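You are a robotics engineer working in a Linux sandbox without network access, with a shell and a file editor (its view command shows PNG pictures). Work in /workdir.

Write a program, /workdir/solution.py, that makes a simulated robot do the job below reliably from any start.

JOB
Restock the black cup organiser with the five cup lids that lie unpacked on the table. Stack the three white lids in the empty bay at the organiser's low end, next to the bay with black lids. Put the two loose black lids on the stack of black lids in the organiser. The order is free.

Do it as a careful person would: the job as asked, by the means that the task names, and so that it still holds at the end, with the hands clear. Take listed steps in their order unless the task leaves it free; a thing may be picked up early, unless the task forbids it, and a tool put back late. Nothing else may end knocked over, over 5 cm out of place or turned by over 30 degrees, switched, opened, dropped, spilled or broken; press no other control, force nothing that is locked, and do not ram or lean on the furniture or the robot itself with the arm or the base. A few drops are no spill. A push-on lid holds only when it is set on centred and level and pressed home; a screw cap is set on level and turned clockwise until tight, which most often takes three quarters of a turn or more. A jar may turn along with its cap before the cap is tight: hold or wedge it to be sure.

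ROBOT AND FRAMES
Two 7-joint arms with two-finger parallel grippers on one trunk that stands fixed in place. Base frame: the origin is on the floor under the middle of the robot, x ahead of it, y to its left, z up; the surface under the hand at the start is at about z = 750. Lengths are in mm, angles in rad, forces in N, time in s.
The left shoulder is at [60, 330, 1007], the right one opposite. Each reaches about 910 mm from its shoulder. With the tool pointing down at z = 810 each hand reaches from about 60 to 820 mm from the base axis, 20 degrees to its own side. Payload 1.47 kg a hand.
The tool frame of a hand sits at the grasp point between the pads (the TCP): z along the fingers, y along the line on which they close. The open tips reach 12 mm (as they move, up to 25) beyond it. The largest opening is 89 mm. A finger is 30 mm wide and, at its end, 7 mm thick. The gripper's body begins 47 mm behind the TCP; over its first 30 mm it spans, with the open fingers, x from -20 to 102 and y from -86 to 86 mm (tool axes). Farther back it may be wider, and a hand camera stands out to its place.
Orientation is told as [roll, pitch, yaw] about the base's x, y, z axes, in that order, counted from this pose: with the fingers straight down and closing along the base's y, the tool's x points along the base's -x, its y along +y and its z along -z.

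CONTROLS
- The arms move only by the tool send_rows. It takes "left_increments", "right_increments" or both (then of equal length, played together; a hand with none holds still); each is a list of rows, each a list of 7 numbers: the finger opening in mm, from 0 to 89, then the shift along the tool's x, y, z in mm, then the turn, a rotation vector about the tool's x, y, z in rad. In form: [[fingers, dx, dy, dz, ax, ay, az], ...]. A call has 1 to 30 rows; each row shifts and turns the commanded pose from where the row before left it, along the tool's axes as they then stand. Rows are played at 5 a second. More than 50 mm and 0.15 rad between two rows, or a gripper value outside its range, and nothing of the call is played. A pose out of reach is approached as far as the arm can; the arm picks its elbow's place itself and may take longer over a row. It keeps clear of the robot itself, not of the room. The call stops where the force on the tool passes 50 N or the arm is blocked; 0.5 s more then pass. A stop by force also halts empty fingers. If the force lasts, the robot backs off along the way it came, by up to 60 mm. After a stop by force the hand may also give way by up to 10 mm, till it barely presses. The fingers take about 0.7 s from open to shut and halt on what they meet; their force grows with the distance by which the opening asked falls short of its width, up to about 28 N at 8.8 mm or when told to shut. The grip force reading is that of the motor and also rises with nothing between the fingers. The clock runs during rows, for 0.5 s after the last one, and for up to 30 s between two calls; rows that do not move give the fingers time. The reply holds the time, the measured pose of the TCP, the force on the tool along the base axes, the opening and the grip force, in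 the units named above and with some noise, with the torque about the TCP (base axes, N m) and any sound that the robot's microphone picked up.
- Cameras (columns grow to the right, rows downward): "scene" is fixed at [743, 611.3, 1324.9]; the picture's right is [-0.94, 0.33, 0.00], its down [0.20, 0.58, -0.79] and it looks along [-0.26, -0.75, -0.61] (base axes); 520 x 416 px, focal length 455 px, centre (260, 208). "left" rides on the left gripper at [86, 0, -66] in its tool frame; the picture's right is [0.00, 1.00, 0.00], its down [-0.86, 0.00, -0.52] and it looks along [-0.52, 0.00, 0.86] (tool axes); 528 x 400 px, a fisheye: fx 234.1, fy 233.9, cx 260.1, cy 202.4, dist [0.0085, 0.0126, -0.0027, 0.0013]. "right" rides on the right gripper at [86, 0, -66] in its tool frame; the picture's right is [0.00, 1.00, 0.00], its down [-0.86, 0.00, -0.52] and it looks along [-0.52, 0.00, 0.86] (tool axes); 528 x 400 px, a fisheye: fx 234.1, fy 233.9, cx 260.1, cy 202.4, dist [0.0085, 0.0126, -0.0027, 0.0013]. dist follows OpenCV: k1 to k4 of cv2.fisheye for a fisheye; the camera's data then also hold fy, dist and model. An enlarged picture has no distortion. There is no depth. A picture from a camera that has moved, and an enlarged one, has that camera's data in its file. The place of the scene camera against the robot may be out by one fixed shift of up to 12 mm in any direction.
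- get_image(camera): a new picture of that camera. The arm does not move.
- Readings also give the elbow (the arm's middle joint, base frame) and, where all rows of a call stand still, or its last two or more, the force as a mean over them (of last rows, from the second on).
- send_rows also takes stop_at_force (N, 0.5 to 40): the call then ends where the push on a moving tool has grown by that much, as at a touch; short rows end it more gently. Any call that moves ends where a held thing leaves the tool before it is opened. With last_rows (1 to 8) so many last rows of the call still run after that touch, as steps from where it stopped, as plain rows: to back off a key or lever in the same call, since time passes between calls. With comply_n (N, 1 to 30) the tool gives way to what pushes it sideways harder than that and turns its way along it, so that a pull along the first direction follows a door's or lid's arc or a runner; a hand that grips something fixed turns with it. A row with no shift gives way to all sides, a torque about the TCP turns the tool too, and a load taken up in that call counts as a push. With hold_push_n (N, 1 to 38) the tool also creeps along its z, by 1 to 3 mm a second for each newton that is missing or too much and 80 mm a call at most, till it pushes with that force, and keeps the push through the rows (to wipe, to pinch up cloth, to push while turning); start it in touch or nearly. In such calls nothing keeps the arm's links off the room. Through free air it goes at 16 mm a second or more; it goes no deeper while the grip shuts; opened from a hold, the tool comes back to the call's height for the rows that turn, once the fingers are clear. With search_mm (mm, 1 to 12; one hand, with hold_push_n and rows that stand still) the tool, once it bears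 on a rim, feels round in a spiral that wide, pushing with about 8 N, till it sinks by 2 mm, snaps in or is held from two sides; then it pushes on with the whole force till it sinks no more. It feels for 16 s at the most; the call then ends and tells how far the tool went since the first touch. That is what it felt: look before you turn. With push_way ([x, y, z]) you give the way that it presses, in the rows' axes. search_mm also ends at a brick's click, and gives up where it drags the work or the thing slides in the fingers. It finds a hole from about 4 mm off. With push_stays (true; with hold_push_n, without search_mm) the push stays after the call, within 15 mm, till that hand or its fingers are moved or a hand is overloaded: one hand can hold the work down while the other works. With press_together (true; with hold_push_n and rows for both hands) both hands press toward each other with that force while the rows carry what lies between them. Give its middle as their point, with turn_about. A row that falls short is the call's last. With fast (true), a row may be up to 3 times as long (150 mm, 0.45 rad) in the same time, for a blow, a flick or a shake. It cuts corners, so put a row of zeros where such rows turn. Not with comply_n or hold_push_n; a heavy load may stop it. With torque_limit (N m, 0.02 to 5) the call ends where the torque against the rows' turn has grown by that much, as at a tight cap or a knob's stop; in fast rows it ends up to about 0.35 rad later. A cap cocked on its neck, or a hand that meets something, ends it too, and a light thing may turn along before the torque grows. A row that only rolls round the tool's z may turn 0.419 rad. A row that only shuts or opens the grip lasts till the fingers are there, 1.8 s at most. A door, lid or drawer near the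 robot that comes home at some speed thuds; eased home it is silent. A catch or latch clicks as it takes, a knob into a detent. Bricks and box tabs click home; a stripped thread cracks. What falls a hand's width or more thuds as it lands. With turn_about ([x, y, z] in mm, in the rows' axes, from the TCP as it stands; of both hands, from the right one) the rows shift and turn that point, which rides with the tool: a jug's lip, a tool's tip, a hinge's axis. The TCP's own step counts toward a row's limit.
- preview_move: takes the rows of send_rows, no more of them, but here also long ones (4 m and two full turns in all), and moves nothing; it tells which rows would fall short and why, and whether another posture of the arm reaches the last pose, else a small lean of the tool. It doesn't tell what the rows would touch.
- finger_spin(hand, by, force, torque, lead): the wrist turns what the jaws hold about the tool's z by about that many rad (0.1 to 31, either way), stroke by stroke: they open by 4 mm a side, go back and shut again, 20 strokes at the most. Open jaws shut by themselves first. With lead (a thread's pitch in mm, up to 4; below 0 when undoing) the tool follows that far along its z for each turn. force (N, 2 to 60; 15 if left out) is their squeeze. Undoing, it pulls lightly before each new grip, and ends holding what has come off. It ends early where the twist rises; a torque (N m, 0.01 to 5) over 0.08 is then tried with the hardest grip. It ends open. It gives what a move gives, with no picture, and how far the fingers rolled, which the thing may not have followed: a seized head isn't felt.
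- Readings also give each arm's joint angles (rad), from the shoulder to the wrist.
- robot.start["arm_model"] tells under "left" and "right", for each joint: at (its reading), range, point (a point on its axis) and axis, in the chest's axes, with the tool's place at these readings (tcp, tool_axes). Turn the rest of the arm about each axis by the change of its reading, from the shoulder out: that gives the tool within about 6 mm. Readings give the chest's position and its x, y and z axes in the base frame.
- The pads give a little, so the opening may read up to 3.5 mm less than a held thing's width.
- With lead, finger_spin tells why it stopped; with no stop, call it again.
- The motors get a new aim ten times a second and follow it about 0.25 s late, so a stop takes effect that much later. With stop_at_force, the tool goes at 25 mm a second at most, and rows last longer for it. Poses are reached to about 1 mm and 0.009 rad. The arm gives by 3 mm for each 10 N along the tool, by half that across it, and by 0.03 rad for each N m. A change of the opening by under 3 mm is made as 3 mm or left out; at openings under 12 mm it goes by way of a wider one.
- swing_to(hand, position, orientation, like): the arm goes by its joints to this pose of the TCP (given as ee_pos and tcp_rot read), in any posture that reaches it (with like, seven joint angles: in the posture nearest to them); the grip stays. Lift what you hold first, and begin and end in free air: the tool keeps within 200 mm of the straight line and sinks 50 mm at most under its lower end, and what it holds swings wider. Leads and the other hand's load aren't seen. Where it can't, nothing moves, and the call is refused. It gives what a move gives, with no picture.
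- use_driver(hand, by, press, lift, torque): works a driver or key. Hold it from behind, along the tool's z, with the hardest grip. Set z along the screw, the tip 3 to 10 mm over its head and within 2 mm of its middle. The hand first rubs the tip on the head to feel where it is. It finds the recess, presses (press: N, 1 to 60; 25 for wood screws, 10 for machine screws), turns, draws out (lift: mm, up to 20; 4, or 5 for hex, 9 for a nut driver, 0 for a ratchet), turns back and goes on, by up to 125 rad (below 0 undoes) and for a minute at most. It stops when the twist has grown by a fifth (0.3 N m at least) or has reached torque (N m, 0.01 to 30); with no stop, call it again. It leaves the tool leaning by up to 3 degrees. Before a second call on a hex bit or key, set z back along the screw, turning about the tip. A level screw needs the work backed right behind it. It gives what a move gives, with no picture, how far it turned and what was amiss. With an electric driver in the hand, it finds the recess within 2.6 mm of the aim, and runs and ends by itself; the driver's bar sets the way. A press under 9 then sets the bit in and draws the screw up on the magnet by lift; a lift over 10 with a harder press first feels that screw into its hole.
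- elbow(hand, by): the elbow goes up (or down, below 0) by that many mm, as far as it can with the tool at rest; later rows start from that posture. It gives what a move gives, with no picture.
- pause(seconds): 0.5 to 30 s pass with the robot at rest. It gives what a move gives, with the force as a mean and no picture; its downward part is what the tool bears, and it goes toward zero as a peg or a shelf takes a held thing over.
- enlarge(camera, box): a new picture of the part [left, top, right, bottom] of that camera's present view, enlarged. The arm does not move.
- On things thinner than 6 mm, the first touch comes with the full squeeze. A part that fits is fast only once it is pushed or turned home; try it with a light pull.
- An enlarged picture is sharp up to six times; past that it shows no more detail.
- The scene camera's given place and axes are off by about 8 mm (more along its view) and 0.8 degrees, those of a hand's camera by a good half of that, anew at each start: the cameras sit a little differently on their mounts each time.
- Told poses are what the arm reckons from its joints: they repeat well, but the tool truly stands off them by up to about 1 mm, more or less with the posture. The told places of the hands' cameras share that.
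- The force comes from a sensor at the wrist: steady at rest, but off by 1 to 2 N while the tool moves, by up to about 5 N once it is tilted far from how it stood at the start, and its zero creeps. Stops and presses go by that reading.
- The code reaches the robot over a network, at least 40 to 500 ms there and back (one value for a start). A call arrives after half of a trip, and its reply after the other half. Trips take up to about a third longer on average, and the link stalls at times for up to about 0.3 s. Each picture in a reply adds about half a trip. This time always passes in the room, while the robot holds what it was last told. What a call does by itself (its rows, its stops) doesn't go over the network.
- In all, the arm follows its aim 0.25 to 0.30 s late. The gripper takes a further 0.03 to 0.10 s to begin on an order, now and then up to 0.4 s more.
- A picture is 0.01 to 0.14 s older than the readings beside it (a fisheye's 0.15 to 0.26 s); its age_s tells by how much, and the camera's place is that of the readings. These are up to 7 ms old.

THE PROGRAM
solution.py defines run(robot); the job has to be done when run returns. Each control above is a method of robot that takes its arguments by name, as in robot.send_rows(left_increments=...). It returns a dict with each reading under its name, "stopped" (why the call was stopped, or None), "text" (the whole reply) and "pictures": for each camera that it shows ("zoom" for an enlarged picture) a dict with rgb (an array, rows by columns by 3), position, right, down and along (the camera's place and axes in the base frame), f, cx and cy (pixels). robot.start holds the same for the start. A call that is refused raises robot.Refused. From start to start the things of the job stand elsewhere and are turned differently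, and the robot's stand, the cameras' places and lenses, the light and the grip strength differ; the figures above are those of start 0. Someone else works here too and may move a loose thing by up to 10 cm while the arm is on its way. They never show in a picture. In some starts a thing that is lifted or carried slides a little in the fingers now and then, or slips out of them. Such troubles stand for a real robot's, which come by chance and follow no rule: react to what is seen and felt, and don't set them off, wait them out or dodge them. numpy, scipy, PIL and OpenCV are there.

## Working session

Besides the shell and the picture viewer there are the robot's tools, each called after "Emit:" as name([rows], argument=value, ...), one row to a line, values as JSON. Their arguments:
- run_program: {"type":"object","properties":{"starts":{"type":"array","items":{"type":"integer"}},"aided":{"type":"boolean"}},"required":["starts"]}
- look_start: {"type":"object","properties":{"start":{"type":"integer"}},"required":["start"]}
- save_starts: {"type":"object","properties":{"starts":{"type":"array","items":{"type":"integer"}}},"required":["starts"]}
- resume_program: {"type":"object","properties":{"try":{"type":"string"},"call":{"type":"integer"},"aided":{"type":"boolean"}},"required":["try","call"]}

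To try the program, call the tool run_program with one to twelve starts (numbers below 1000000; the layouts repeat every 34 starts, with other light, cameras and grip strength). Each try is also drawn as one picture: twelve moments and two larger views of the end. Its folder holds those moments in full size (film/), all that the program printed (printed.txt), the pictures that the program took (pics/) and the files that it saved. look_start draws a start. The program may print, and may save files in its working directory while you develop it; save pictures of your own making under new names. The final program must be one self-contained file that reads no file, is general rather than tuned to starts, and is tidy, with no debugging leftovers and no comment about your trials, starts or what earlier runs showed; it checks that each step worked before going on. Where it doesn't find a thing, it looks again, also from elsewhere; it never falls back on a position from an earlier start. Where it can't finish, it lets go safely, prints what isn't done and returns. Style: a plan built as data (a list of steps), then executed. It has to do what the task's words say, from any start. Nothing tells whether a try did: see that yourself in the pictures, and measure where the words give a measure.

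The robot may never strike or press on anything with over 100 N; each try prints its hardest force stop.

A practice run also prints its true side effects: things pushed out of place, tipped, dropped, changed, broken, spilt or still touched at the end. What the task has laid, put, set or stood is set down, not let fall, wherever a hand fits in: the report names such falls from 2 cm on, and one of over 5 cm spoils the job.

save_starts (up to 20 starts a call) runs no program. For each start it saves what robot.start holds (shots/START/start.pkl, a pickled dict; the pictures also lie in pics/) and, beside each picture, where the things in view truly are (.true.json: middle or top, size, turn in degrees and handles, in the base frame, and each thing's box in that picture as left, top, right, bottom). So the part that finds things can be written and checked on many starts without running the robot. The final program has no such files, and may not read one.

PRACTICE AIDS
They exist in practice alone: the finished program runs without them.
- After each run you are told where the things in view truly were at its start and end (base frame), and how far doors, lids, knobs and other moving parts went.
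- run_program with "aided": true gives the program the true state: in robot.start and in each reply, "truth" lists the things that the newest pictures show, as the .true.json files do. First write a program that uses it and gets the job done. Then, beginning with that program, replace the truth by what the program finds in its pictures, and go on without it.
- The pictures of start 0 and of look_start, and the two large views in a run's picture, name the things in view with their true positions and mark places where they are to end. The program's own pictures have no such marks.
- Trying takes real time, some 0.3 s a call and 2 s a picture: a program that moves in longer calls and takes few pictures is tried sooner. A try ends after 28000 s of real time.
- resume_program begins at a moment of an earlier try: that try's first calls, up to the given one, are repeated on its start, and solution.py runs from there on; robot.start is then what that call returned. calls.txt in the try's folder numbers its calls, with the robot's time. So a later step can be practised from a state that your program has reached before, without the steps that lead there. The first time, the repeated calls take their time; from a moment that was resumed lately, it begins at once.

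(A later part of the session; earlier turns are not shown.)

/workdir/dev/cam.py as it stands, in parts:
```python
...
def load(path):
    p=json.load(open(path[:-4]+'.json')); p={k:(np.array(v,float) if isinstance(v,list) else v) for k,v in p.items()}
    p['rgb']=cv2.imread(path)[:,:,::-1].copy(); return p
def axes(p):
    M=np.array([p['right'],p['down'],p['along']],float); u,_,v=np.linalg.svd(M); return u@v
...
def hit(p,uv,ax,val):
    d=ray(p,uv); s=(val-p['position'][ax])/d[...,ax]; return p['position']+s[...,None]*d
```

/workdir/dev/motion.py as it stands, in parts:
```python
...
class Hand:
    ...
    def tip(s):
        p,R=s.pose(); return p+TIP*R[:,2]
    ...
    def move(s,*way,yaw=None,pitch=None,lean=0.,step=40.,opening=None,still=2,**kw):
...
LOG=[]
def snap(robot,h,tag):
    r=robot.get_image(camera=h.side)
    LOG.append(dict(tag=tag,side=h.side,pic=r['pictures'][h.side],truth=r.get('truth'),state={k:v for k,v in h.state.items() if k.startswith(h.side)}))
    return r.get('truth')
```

View /workdir/dev/m1.png

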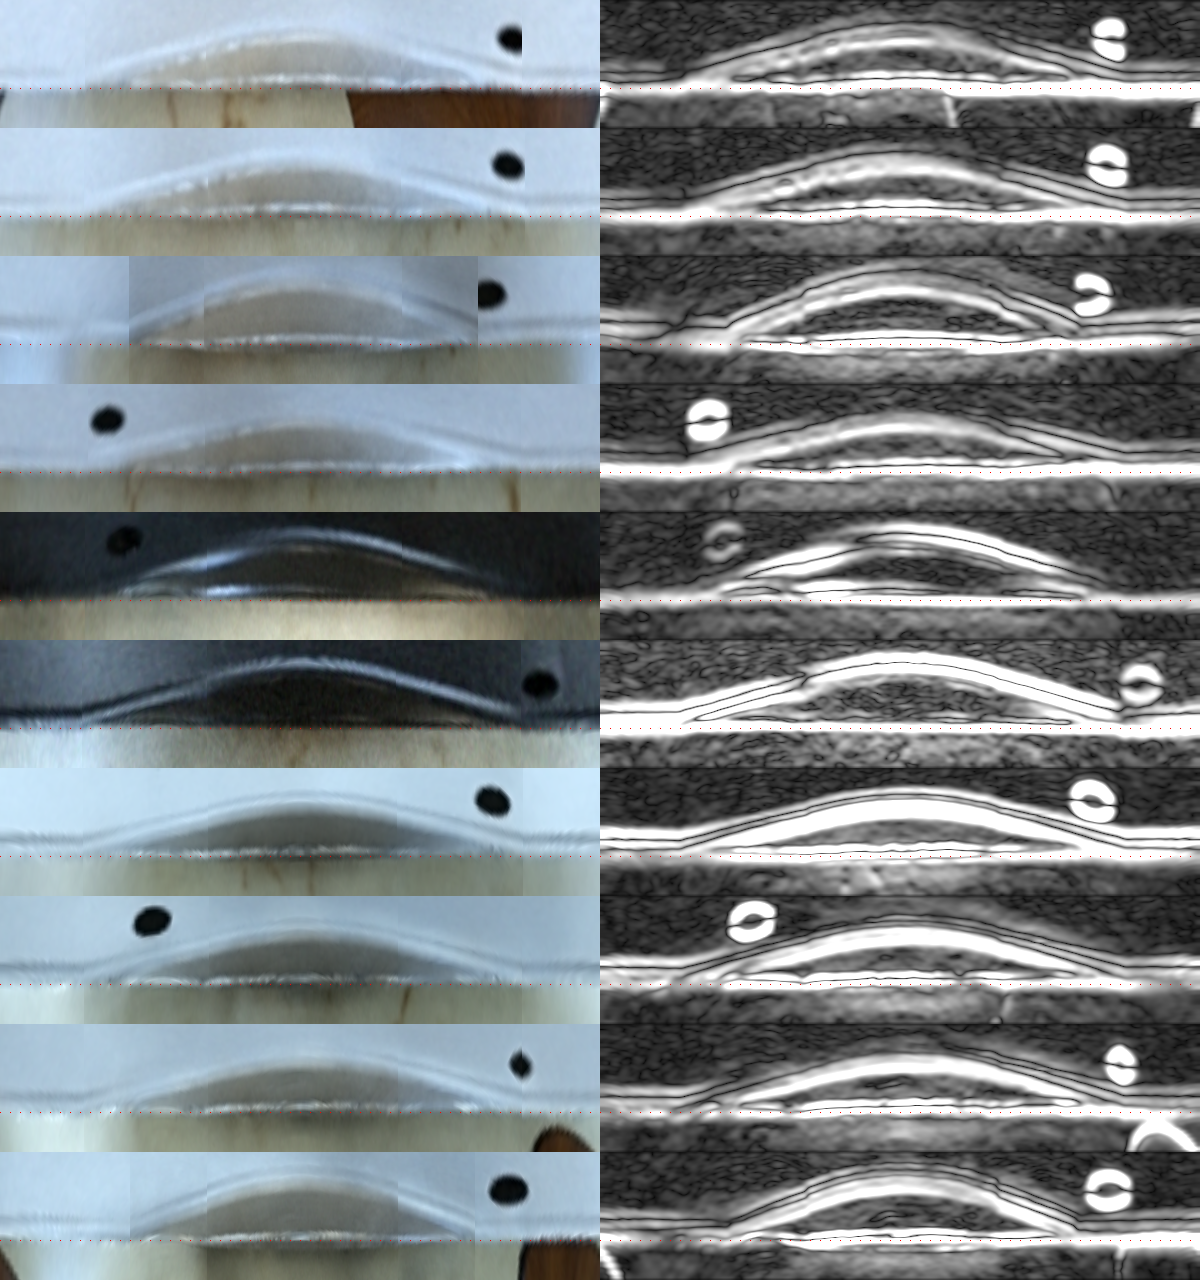

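```bash
cd /workdir; cat > dev/vis.py <<'E'
import numpy as np, cv2
from dataclasses import dataclass
from scipy.ndimage import gaussian_filter1d, maximum_filter
from scipy.optimize import least_squares
from scipy.spatial.transform import Rotation
DOWN = np.diag([-1.0, 1.0, -1.0]); TABLE = 750.0
LID_RADIUS=47.5
LID_RINGS = np.array([[47.5, 0.0], [47.5, 4.5], [39.8, 16.0]])
def turn(vector): return Rotation.from_rotvec(vector).as_matrix()
def unit(v): return v / np.linalg.norm(v, axis=-1, keepdims=True)
def grid(*axes): return np.stack(np.meshgrid(*axes, indexing="ij"), -1)
def at_height(xy, z):
    xy = np.asarray(xy, float)
    return np.concatenate([xy, np.broadcast_to(z, xy.shape[:-1])[..., None]], -1)
def compass(count):
    angles = np.arange(count) * 2 * np.pi / count
    return np.stack([np.cos(angles), np.sin(angles)], -1)

class View:
    def __init__(self, picture, tcp, tool, opening, mount):
        self.picture, self.tcp, self.tool = picture, tcp, tool
        rgb = cv2.GaussianBlur(picture["rgb"].astype(np.float32), (0, 0), 0.6)
        red, green, blue = np.moveaxis(rgb, -1, 0)
        self.tones = np.dstack([(red + green + blue) / 3, 1.2 * (blue - (red + green) / 2), 0.8 * (red - green)])
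        u, _, v = np.linalg.svd(np.array([picture[k] for k in ("right", "down", "along")], float))
        self.told_axes = u @ v
        self.remount(mount)
        rows, columns = np.indices(rgb.shape[:2])
        in_lens = np.hypot(columns - picture["cx"], rows - picture["cy"]) < 1.08 * picture["f"]
        self.clear = (in_lens & (rows > 2) & (rows < picture["cy"] + 0.56 * picture["f"])).astype(np.uint8)
        for side in (-1, 1):
            pad = grid([-18, 18], side * (opening / 2 + np.array([-2, 15])), [-30, 17])
            link = grid([-18, 18], side * np.array([opening / 2 - 8, 88]), [-80, -24])
            for part in (pad, link):
                self.hide(tcp + part.reshape(-1, 3) @ tool.T)

    def remount(self, mount):
        self.origin = np.array(self.picture["position"], float) + mount[3:] @ self.told_axes
        self.axes = turn(mount[:3]).T @ self.told_axes

    def local(self, points):
        return (points - self.origin) @ self.axes.T

    def project(self, points):
        lens, c = self.picture, self.local(points)
        radius = np.hypot(c[..., 0], c[..., 1]) + 1e-9
        angle = np.arctan2(radius, c[..., 2])
        scale = angle * np.polyval([*lens["dist"][::-1], 1.0], angle ** 2) / radius
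        return np.stack([lens["cx"] + lens["f"] * scale * c[..., 0], lens["cy"] + lens["fy"] * scale * c[..., 1]], -1)

    def hide(self, points):
        cv2.fillConvexPoly(self.clear, cv2.convexHull(self.project(points).astype(np.int32)), 0)

    def sample(self, points):
        pixels = self.project(points).astype(np.float32)
        return (cv2.remap(self.tones, pixels, None, cv2.INTER_LINEAR),
                cv2.remap(self.clear, pixels, None, cv2.INTER_NEAREST) > 0)

def lid_outline(eye, foot, directions):
    """Outline of level lids as seen from eye, on the plane of their feet."""
    height = eye[2] - foot[..., 2:]
    spread = height / (height - LID_RINGS[:, 1])
    centres = eye[:2] + (foot[..., None, :2] - eye[:2]) * spread[..., None]
    radii = LID_RINGS[:, 0] * spread
    ring = (centres @ directions.T + radii[..., None]).argmax(-2)
    return (np.take_along_axis(centres, ring[..., None], -2) + np.take_along_axis(radii, ring, -1)[..., None] * directions)

AROUND = compass(90)
ALONG = at_height(AROUND[:, ::-1] * [-1, 1], 0.0)
def outline_curve(view, foot, axes=np.eye(3)):
    points = lid_outline((view.origin - foot) @ axes, np.zeros(3), AROUND)
    return foot + at_height(points, 0.0) @ axes.T, ALONG @ axes.T

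def find_edges(view, points, tangents, reach, sign=0):
    rays = unit(points - view.origin)
    normals = unit(np.cross(rays, tangents))
    pixel = np.linalg.norm(points - view.origin, axis=1) / view.picture["f"]
    steps = np.linspace(-1, 1, 41) * (reach + 1.5 * pixel)[:, None]
    lines = points[:, None] + steps[..., None] * normals[:, None]
    samples = [view.sample(lines + shift * tangents[:, None]) for shift in (-1.6, -0.8, 0, 0.8, 1.6)]
    tones = np.mean([s[0] for s in samples], 0)
    seen = np.all([s[1] for s in samples], (0, 2))
    spacing = steps[:, 1] - steps[:, 0]
    slope = np.gradient(gaussian_filter1d(tones, 1.0, axis=1), axis=1) * (pixel / spacing)[:, None, None]
    strength = np.maximum(sign * slope[..., 0], 0) if sign else np.linalg.norm(slope, axis=-1)
    peaks = np.zeros(strength.shape, bool)
    peaks[:, 1:-1] = (strength[:, 1:-1] >= strength[:, :-2]) & (strength[:, 1:-1] > strength[:, 2:])
    merit = peaks * strength * np.exp(-np.linspace(-1.3, 1.3, 41) ** 2)
    row, best = np.arange(len(points)), merit.argmax(1).clip(1, 39)
    low, top, high = (strength[row, best + k] for k in (-1, 0, 1))
    offset = steps[row, best] + spacing * np.clip(0.5 * (high - low) / (2 * top - low - high + 1e-6), -0.5, 0.5)
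    weight = seen * peaks[row, best] * top ** 2 / (top ** 2 + 1.5 ** 2)
    return view.local(points + offset[:, None] * normals), normals @ view.axes.T, weight, seen, pixel

@dataclass
class Fit:
    values: np.ndarray
    seen: float
    match: float

def fit_edges(curves, start, slack, reaches, sign=0):
    start = np.array(start, float); values = start
    for reach in reaches:
        edges = [find_edges(*curve, reach, sign) for curve in curves(values)]
        weight, seen, pixel = (np.concatenate([e[k] for e in edges]) for k in (2, 3, 4))
        def misses(v):
            return np.concatenate([((view.local(points) - e[0]) * e[1]).sum(1) for (view, points, _), e in zip(curves(v), edges)]) / pixel
        tolerance = np.maximum(0.5, 0.25 * reach / pixel)
        for _ in range(4):
            miss = misses(values)
            jacobian = np.stack([(misses(values + d) - miss) * 1e3 for d in np.diag(slack) * 1e-3], 1)
            w = weight / (1 + (miss / tolerance) ** 2)
            step = np.linalg.solve(jacobian.T * w @ jacobian + np.eye(len(start)), jacobian.T * w @ miss + (values - start) / slack)
            values = values - step * slack
    agree = weight * (np.abs(misses(values)) < 1.0)
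    return Fit(values, seen.mean(), agree.sum() / max(seen.sum(), 1))

def lid_candidates(view, low, high, z=TABLE, pitch=3.0):
    margin, fine = 90.0, 1.5
    corner = np.array(low, float) - margin
    plane = grid(*[np.arange(a, b + margin, fine) for a, b in zip(corner, high)])
    tones, seen = view.sample(at_height(plane, z))
    seen = cv2.erode(seen.astype(np.uint8), np.ones((5, 5), np.uint8))
    dx, dy = np.gradient(cv2.GaussianBlur(tones, (0, 0), 0.8), axis=(0, 1))
    xx, yy, xy = (cv2.GaussianBlur((a * b).sum(-1), (0, 0), 1.0) for a, b in ((dx, dx), (dy, dy), (dx, dy)))
    field = (xx - yy + 2j * xy) / (xx + yy + 1.0) * seen
    centres = grid(*[np.arange(a, b, pitch) for a, b in zip(low, high)])
    directions = compass(32)
    cells = np.rint((lid_outline(view.origin, at_height(centres, z), directions) - corner) / fine).astype(int)
    i, j = cells[..., 0].clip(0, seen.shape[0] - 1), cells[..., 1].clip(0, seen.shape[1] - 1)
    votes = (field[i, j] * (directions @ [1, -1j]) ** 2).real
    score = votes.sum(-1) / np.maximum(seen[i, j].sum(-1), 24)
    best = (score == maximum_filter(score, int(60 / pitch))) & (score > 0.3)
    order = np.argsort(-score[best])
    return centres[best][order], score[best][order]

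def from_log(l,m=np.zeros(6)):
    h=l['side'];st=l['state']
    return View(l['pic'],np.array(st[h+'_ee_pos']),Rotation.from_euler('xyz',st[h+'_tcp_rot']).as_matrix()@DOWN,st[h+'_opening'],m)
E
cat > dev/t1.py <<'E'
from vis import *
import pickle,json,time
np.set_printoptions(precision=2,suppress=True,linewidth=200)
good=[];bad=[];miss=[]
t0=time.time()
for s in range(34):
    d=pickle.load(open(f'../shots/{s}/start.pkl','rb'))
    T=[t for c in('scene','left','right') for t in json.load(open(f'../shots/{s}/pics/000_{c}.true.json'))['things']]
    lids=np.unique([t['centre'][:2] for t in T if t['name']=='cup lid' and t['centre'][2]<765],axis=0)
    for h in('left','right'):
        v=from_log(dict(side=h,state=d,pic=d['pictures'][h]))
        C,S=lid_candidates(v,v.origin[:2]-[150,420],v.origin[:2]+[400,420])
        found=set()
        for c,sc in zip(C,S):
            f=fit_edges(lambda p:[(v,*outline_curve(v,p))],[*c,750],np.array([10,10,5.]),(4,2.5,1.5))
            e=np.linalg.norm(lids-f.values[:2],axis=1)
            ang=np.degrees(np.arctan2(np.linalg.norm(c-v.origin[:2]),v.origin[2]-750))
            (good if e.min()<25 else bad).append([s,h=='left',*c,sc,f.seen,f.match,ang,f.values[2],e.min()])
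            if e.min()<25: found.add(e.argmin())
        for k,c in enumerate(lids):
            if k not in found:
                P=outline_curve(v,np.array([*c,750.]))[0]; miss.append([s,h=='left',*c,v.sample(P[None])[1].mean(),np.degrees(np.arctan2(np.linalg.norm(c-v.origin[:2]),v.origin[2]-750))])
print(time.time()-t0)
good,bad,miss=map(np.array,(good,bad,miss))
print(len(good),len(bad)); g=good[good[:,5]>.7]; print(g[np.argsort(g[:,6])][:14]); print(np.percentile(g[:,4],[0,5,50]));print(bad[np.argsort(-bad[:,6]*(bad[:,5]>.5))][:14]); print(miss[(miss[:,4]>.6)&(miss[:,5]<55)])
E
cd dev; python3 t1.py
```

```text
18.552971601486206
290 1068
[[   4.      1.    577.8  -215.8     0.56    1.      0.48   53.05  750.01    6.23]
 [  23.      0.    421.5   224.8     0.32    1.      0.48   47.51  751.3     1.06]
 [   1.      0.    393.1  -135.5     0.89    1.      0.67    6.21  734.36    8.64]
 [  17.      0.    556.9   156.7     0.66    0.91    0.68   44.64  746.39   12.28]
 [   6.      0.    430.9  -146.1     0.94    1.      0.69    9.76  736.8     8.52]
 [  28.      0.    666.9   267.9     0.43    1.      0.7    53.63  749.91   15.85]
 [   0.      0.    784.1   184.3     0.54    1.      0.71   59.03  745.62    5.97]
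 [  18.      0.    564.4   171.5     0.66    1.      0.76   50.01  746.1     3.48]
 [  20.      1.    526.2   191.3     0.86    1.      0.78   29.37  747.04    6.88]
 [  16.      0.    715.1   181.8     0.39    1.      0.78   58.25  749.31    7.3 ]
 [   9.      0.    648.    155.6     0.54    1.      0.78   50.77  746.9     1.05]
 [  10.      1.    392.4   -78.7     0.82    1.      0.79   41.95  741.9     9.26]
 [  15.      0.    449.3   -87.8     0.9     1.      0.8    16.27  747.45    3.89]
 [  20.      0.    476.4    53.9     0.85    1.      0.83   36.31  744.27    3.69]]
[0.32 0.71 0.91]
[[  29.      0.    739.4   -33.9     0.76    0.62    0.97   46.19  751.66  223.77]
 [  25.      1.    701.5   -40.8     0.51    0.51    0.91   50.54  751.66  147.96]
 [  16.      1.    653.4  -129.4     0.58    0.59    0.83   51.26  749.43  286.  ]
 [  23.      0.    685.5   -36.2     0.74    0.73    0.83   44.55  744.75  261.75]
 [  30.      1.    650.8   412.4     0.33    0.68    0.82   43.9   750.69  165.83]
 [  16.      0.    685.1   -94.2     0.61    0.68    0.81   44.79  749.82  286.46]
 [  12.      1.    214.5   149.8     0.48    0.56    0.8    20.16  752.79  331.51]
 [   6.      1.    538.4   447.      0.41    1.      0.79   38.7   747.14  200.94]
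 [  24.      1.    697.7   -79.      0.47    0.81    0.78   53.66  749.79  278.12]
 [   3.      1.    706.7   -71.3     0.5     0.58    0.78   55.89  749.47  267.79]
 [  20.      1.    643.2   314.3     0.34    0.6     0.78   45.76  748.95  118.03]
 [  26.      0.    224.7  -120.4     0.41    0.52    0.78   19.66  753.02  264.37]
 [   0.      0.    784.1   -94.7     0.66    0.57    0.77   46.02  747.49  286.23]
 [  15.      1.    665.    460.7     0.33    0.52    0.77   48.09  750.11  205.13]]
[[   1.      1.    517.   -261.      1.     54.99]
 [   2.      1.    536.   -203.      1.     52.03]
 [   5.      1.    463.   -205.      1.     51.61]
 [   6.      1.    577.   -230.      1.     53.55]
 [  10.      1.    573.   -226.      1.     54.68]
 [  14.      1.    547.   -203.      1.     52.86]
 [  14.      1.    746.    264.      1.     48.57]
 [  16.      1.    429.   -304.      1.     54.37]
 [  18.      1.    741.    321.      1.     49.64]
 [  21.      1.    490.   -334.      1.     54.1 ]
 [  23.      0.    696.    230.      1.     54.93]
 [  25.      1.    659.   -181.      1.     54.96]
 [  31.      1.    755.    188.      1.     50.66]]
```

```bash
cd /workdir/dev; cat >> vis.py <<'E'

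def sight_lids(view, zslack=8.):
    out=[]
    span=0.95*(view.origin[2]-TABLE)
    C,S=lid_candidates(view,view.origin[:2]-span,view.origin[:2]+span)
    for c,sc in zip(C,S):
        if sc<0.55 or np.linalg.norm(c-view.origin[:2])>span: continue
        f=fit_edges(lambda p:[(view,*outline_curve(view,p))],[*c,TABLE],np.array([10,10,zslack]),(4,2.5,1.5))
        if f.seen>0.8 and f.match>0.65: out.append(f)
    return out
def calibrate(views):
    lids=[];pairs=[]
    for v in views:
        for f in sight_lids(v):
            d=[np.linalg.norm(f.values[:2]-l) for l in lids]
            if not d or min(d)>35: lids.append(f.values[:2]); k=len(lids)-1
            else: k=int(np.argmin(d))
            pairs.append((v,k,v.local(f.values)))
    def res(p):
        for v in views: v.remount(p[:6])
        L=at_height(p[6:].reshape(-1,2),TABLE)
        r=[]
        for v,k,c in pairs:
            m=v.local(L[k]); r.append([*((unit(m)-unit(c))*234/0.5),(np.linalg.norm(m)/np.linalg.norm(c)-1)/0.015])
        return np.r_[np.ravel(r),p[:6]/SL]
    SL=np.array([.008]*3+[5.]*3)
    p=least_squares(res,np.r_[np.zeros(6),np.ravel(lids)],loss='soft_l1',x_scale=np.r_[SL,np.ones(2*len(lids))]).x
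    print('coarse',p[:3]*57.3,p[3:6],len(pairs))
    def curves(p):
        for v in views: v.remount(p[:6])
        L=at_height(p[6:].reshape(-1,2),TABLE)
        return [(v,*outline_curve(v,L[k])) for v,k,_ in pairs]
    f=fit_edges(curves,p,np.r_[SL,np.full(2*len(lids),5.)],(2.5,1.5,1.0))
    print('fine',f.values[:3]*57.3,f.values[3:6],f.match); 
    return f.values[:6],f.values[6:].reshape(-1,2),p[:6]
E
cat > t2.py <<'E'
from vis import *
import pickle,time
np.set_printoptions(precision=2,suppress=True,linewidth=200)
M={}
for run in('007_start14','007_start0'):
  L=pickle.load(open(f'../runs/{run}/log.pkl','rb'))
  for h in('left','right'):
    t0=time.time()
    m,lids,m0=calibrate([from_log(l) for l in L if l['tag']=='cal' and l['side']==h]); M[run,h]=m
    print(run,h,lids.round(1).tolist(),time.time()-t0)
    for l in L:
        if l['side']==h and l['tag'] in('hover','low'):
            o=[]
            for mm in (m,m0):
              v=from_log(l,mm)
              c=min([t['centre'] for t in l['truth'] if t['name']=='cup lid'],key=lambda c:np.hypot(c[0]-v.tcp[0],c[1]-v.tcp[1]))
              f=fit_edges(lambda p:[(v,*outline_curve(v,p))],[c[0]+1,c[1]-1,750],np.array([10,10,3.]),(4,2.5,1.5))
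              g=fit_edges(lambda p:[(v,*outline_curve(v,p))],[c[0]+1,c[1]-1,750],np.array([10,10,.01]),(4,2.5,1.5))
              o+=[(f.values-[c[0],c[1],750])@v.tool,round(f.match,2),((g.values-[c[0],c[1],750])@v.tool)[:2]]
            print('  ',l['tag'],*o)
pickle.dump(M,open('mounts.pkl','wb'))
E
python3 t2.py
```

```text
coarse [0.01 0.07 0.21] [-2.62 -0.63 -6.46] 15
fine [-0.02  0.05  0.16] [-2.63 -0.13 -7.93] 0.8909016720680144
007_start14 left [[486.7, -58.0], [589.4, 157.2], [429.1, 117.4], [746.9, 264.9], [547.6, -203.2]] 0.9513082504272461
   hover [-1.8   0.01 -0.27] 0.9 [-2.04  0.02] [-1.92  0.12  1.2 ] 0.85 [-0.97  0.06]
   low [-3.76 -1.22  0.79] 0.66 [-2.78 -1.31] [-4.09 -1.12  2.39] 0.73 [-1.3  -0.38]
   hover [-2.32  0.14  0.49] 0.92 [-2.    0.11] [-2.54  0.26  2.01] 0.94 [-1.23  0.13]
   low [-3.71 -0.15 -0.32] 0.86 [-3.85 -0.17] [-3.94 -0.08  1.16] 0.86 [-3.5  -0.23]
   hover [-2.53 -0.04  0.51] 0.91 [-2.22 -0.01] [-2.75  0.06  2.06] 0.93 [-1.32  0.07]
   low [-3.68 -0.44 -0.14] 0.83 [-3.77 -0.46] [-3.93 -0.36  1.37] 0.85 [-3.39 -0.27]
   hover [-0.64  0.57 -0.55] 0.94 [-0.89  0.53] [-0.87  0.67  0.97] 0.94 [-0.44  0.74]
   low [-0.71  0.15 -1.2 ] 0.95 [-1.16  0.04] [-0.98  0.21  0.35] 0.95 [-0.77  0.23]
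coarse [-0.04  0.31 -0.16] [-0.53 -0.18  0.17] 8
fine [-0.13  0.35 -0.18] [-0.66 -0.48 -0.12] 0.9548500315034986
007_start14 right [[547.2, -203.4], [566.6, 42.7]] 0.655756950378418
   hover [-0.38  0.08  3.05] 0.89 [0.12 0.3 ] [-0.56  0.07  3.29] 0.89 [0.01 0.31]
   low [-0.19  0.45  1.63] 0.77 [0.38 0.54] [-0.47  0.46  1.89] 0.78 [0.17 0.58]
   hover [-0.27  0.14  0.78] 0.88 [-0.12  0.18] [-0.45  0.13  1.04] 0.88 [-0.27  0.2 ]
   low [-0.13  0.24  0.05] 0.75 [-0.13  0.24] [-0.43  0.25  0.33] 0.76 [-0.35  0.32]
coarse [0.09 0.3  0.31] [-3.99  2.58 -1.47] 11
fine [0.13 0.34 0.24] [-3.38  2.87 -2.83] 0.8587817371063392
007_start0 left [[475.5, -2.2], [595.9, 164.3], [787.7, 196.2], [510.8, -185.2]] 0.7579598426818848
   hover [-2.13 -0.57  2.6 ] 0.86 [-1.63  0.33] [-2.49 -1.1   2.83] 0.74 [-1.74 -0.39]
   low [-2.6  -0.5  -1.18] 0.86 [-3.16 -0.43] [-2.99 -1.01 -0.11] 0.81 [-3.04 -1.07]
   hover [-1.56  0.23 -0.94] 0.91 [-1.92  0.2 ] [-2.1  -0.49  0.25] 0.95 [-2.   -0.49]
   low [-2.56 -0.56 -0.71] 0.74 [-2.89 -0.56] [-2.99 -1.21  0.43] 0.73 [-2.7  -1.04]
   hover [-1.53  0.39 -1.38] 0.96 [-2.02  0.25] [-2.06 -0.35 -0.19] 0.96 [-2.14 -0.35]
   low [-2.91 -0.73 -0.81] 0.86 [-3.3  -0.77] [-3.36 -1.42  0.36] 0.86 [-3.15 -1.25]
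   hover [ 0.67  0.43 -2.49] 1.0 [0.46 0.52] [ 0.13 -0.28 -1.26] 1.0 [-0.04 -0.23]
   low [ 0.63  1.   -2.19] 0.86 [-0.5   1.88] [ 0.28 -0.   -1.52] 0.79 [-0.43  0.69]
coarse [-0.06 -0.05 -0.11] [-0.42  2.16 -5.48] 4
fine [-0.34 -0.07 -0.31] [-2.12  1.24 -6.53] 0.9069415293079078
007_start0 right [[543.2, -337.5], [765.6, 17.8], [784.6, -101.4]] 0.598538875579834
   hover [ 4.92 -3.39 -0.82] 0.55 [ 3.38 -3.34] [ 5.34 -2.23 -0.13] 0.51 [ 5.41 -2.15]
   low [ 1.82 -1.75 -1.01] 0.22 [ 1.   -1.71] [ 0.37 -1.44 -0.72] 0.22 [-0.34 -1.62]
   hover [-0.66 -1.42 -0.69] 0.94 [-0.91 -1.46] [-1.25  0.36  0.29] 0.95 [-1.13  0.37]
   low [-0.27 -0.98 -1.06] 0.83 [-0.56 -0.73] [-1.08  0.71 -0.33] 0.82 [-1.2  0.7]
```

```bash
cd /workdir/dev; cat > t3.py <<'E'
import cam, numpy as np, cv2
from scipy.optimize import least_squares
from scipy.ndimage import gaussian_filter1d
np.set_printoptions(precision=2,suppress=True,linewidth=200)
obs=[]
for f,c in (('033_zoom',[542,-333,750]),('032_zoom',[787,195,750]),('005_zoom',[542,-333,750])):
    p=cam.load(f'../runs/003_start0/pics/{f}.png'); g=cv2.GaussianBlur(p['rgb'].astype(np.float32).mean(2),(0,0),1.0)
    bg=np.median(g[g>70]); m=(g<0.62*bg).astype(np.uint8); m=cv2.morphologyEx(m,cv2.MORPH_CLOSE,np.ones((5,5)))
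    cs,_=cv2.findContours(m,cv2.RETR_EXTERNAL,cv2.CHAIN_APPROX_NONE); k=max(cs,key=cv2.contourArea)
    hull=np.zeros_like(m); cv2.fillConvexPoly(hull,cv2.convexHull(k),1); near=cv2.distanceTransform(hull,cv2.DIST_L2,3)<2.5
    k=k[:,0]; k=k[near[k[:,1],k[:,0]]&(k[:,1]>2)].astype(float)
    cen=k.mean(0); k+=0.5*(k-cen)/np.linalg.norm(k-cen,axis=1,keepdims=True)
    obs.append((p,k,np.array(c,float)))
def prof(q):
    a=np.linspace(0,np.pi/2,8)
    R=[(47.5,0)]+[(47.5-q[1]+q[1]*np.cos(t),q[0]-q[1]+q[1]*np.sin(t)) for t in a]+[(q[2]-q[4]+q[4]*np.cos(t),q[3]-q[4]+q[4]*np.sin(t)) for t in a]
    return np.array(R)
def res(x,rings=None):
    R=prof(x[:5]) if rings is None else rings; out=[]
    for i,(p,k,c) in enumerate(obs):
        cc=c+x[5+3*i:8+3*i]
        d=np.min([np.linalg.norm(cam.hit(p,k,2,cc[2]+z)[:,:2]-cc[:2],axis=1)-r for r,z in R],0); out.append(d)
    return np.r_[np.concatenate(out),(x[1]-1.5)*1,(x[4]-2)*1,x[5:]*0.01]
r=least_squares(res,np.r_[5,1.5,40.5,17,2,np.zeros(9)],loss='soft_l1',f_scale=.2); print(r.x,np.sqrt(np.mean(r.fun**2))); print(prof(r.x[:5]).T)
E
python3 t3.py
```

```text
[ 6.67  3.95 40.81 16.41  2.12 -6.92 12.04  5.76 -8.19 10.45  6.91  1.57  1.23 -4.42] 0.46326022806441725
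[[47.5  47.5  47.4  47.11 46.64 46.01 45.26 44.43 43.55 40.81 40.75 40.6  40.34 40.01 39.61 39.16 38.69]
 [ 0.    2.72  3.6   4.43  5.18  5.81  6.28  6.57  6.67 14.29 14.76 15.21 15.61 15.94 16.2  16.35 16.41]]
```

```bash
cd /workdir; cat dev/motion.py > solution.py; cat >> solution.py <<'E'
def run(robot):
    try: run2(robot)
    finally: pickle.dump(LOG,open('log.pkl','wb'))
def run2(robot):
    L,R=Hand(robot,'left'),Hand(robot,'right')
    T=robot.start['truth']
    bay=np.array([t['top'] for t in T if t['name']=='front left organiser bay'][0])
    lids=[np.array(t['centre'][:2]) for t in T if t['name']=='cup lid' and t['centre'][2]<765]
    def park(h):
        g=1 if h is L else -1
        h.move([*h.tip()[:2],max(h.tip()[2],930)],[340,500*g,990],yaw=1.0*g,pitch=0,still=0)
    park(R)
    for h,g in ((L,1),(R,-1)):
        h.move([670,260*g,960],yaw=0.15*g); snap(robot,h,'survey')
        h.move([420,130*g,1000],yaw=0); snap(robot,h,'survey')
        c=min(lids,key=lambda p:np.linalg.norm(p-[450,40*g]))
        for z,yaw in ((930,1.3),(930,2.9),(830,3.3),(830,1.8),(830,0.3)):
            h.move([*c,z],yaw=yaw*g); snap(robot,h,'cal')
        for c in lids:
            if (c[1]>0)==(g>0):
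                yaw=.55 if g>0 else -.8
                h.move([*h.tip()[:2],900],[*c,900],[*c,840],yaw=yaw,pitch=0.1); snap(robot,h,'hover')
        h.move([*h.tip()[:2],920],[bay[0]-30,bay[1]-55,930],yaw=0,pitch=0); snap(robot,h,'org')
        h.move([bay[0],bay[1]-(0 if g>0 else 126),890],yaw=.55 if g>0 else -.8,pitch=.1); snap(robot,h,'org')
        h.move([bay[0]+20,bay[1]-(0 if g>0 else 126),880],yaw=0,pitch=0); snap(robot,h,'org')
        park(h)
E
```

```text
(no output)
```

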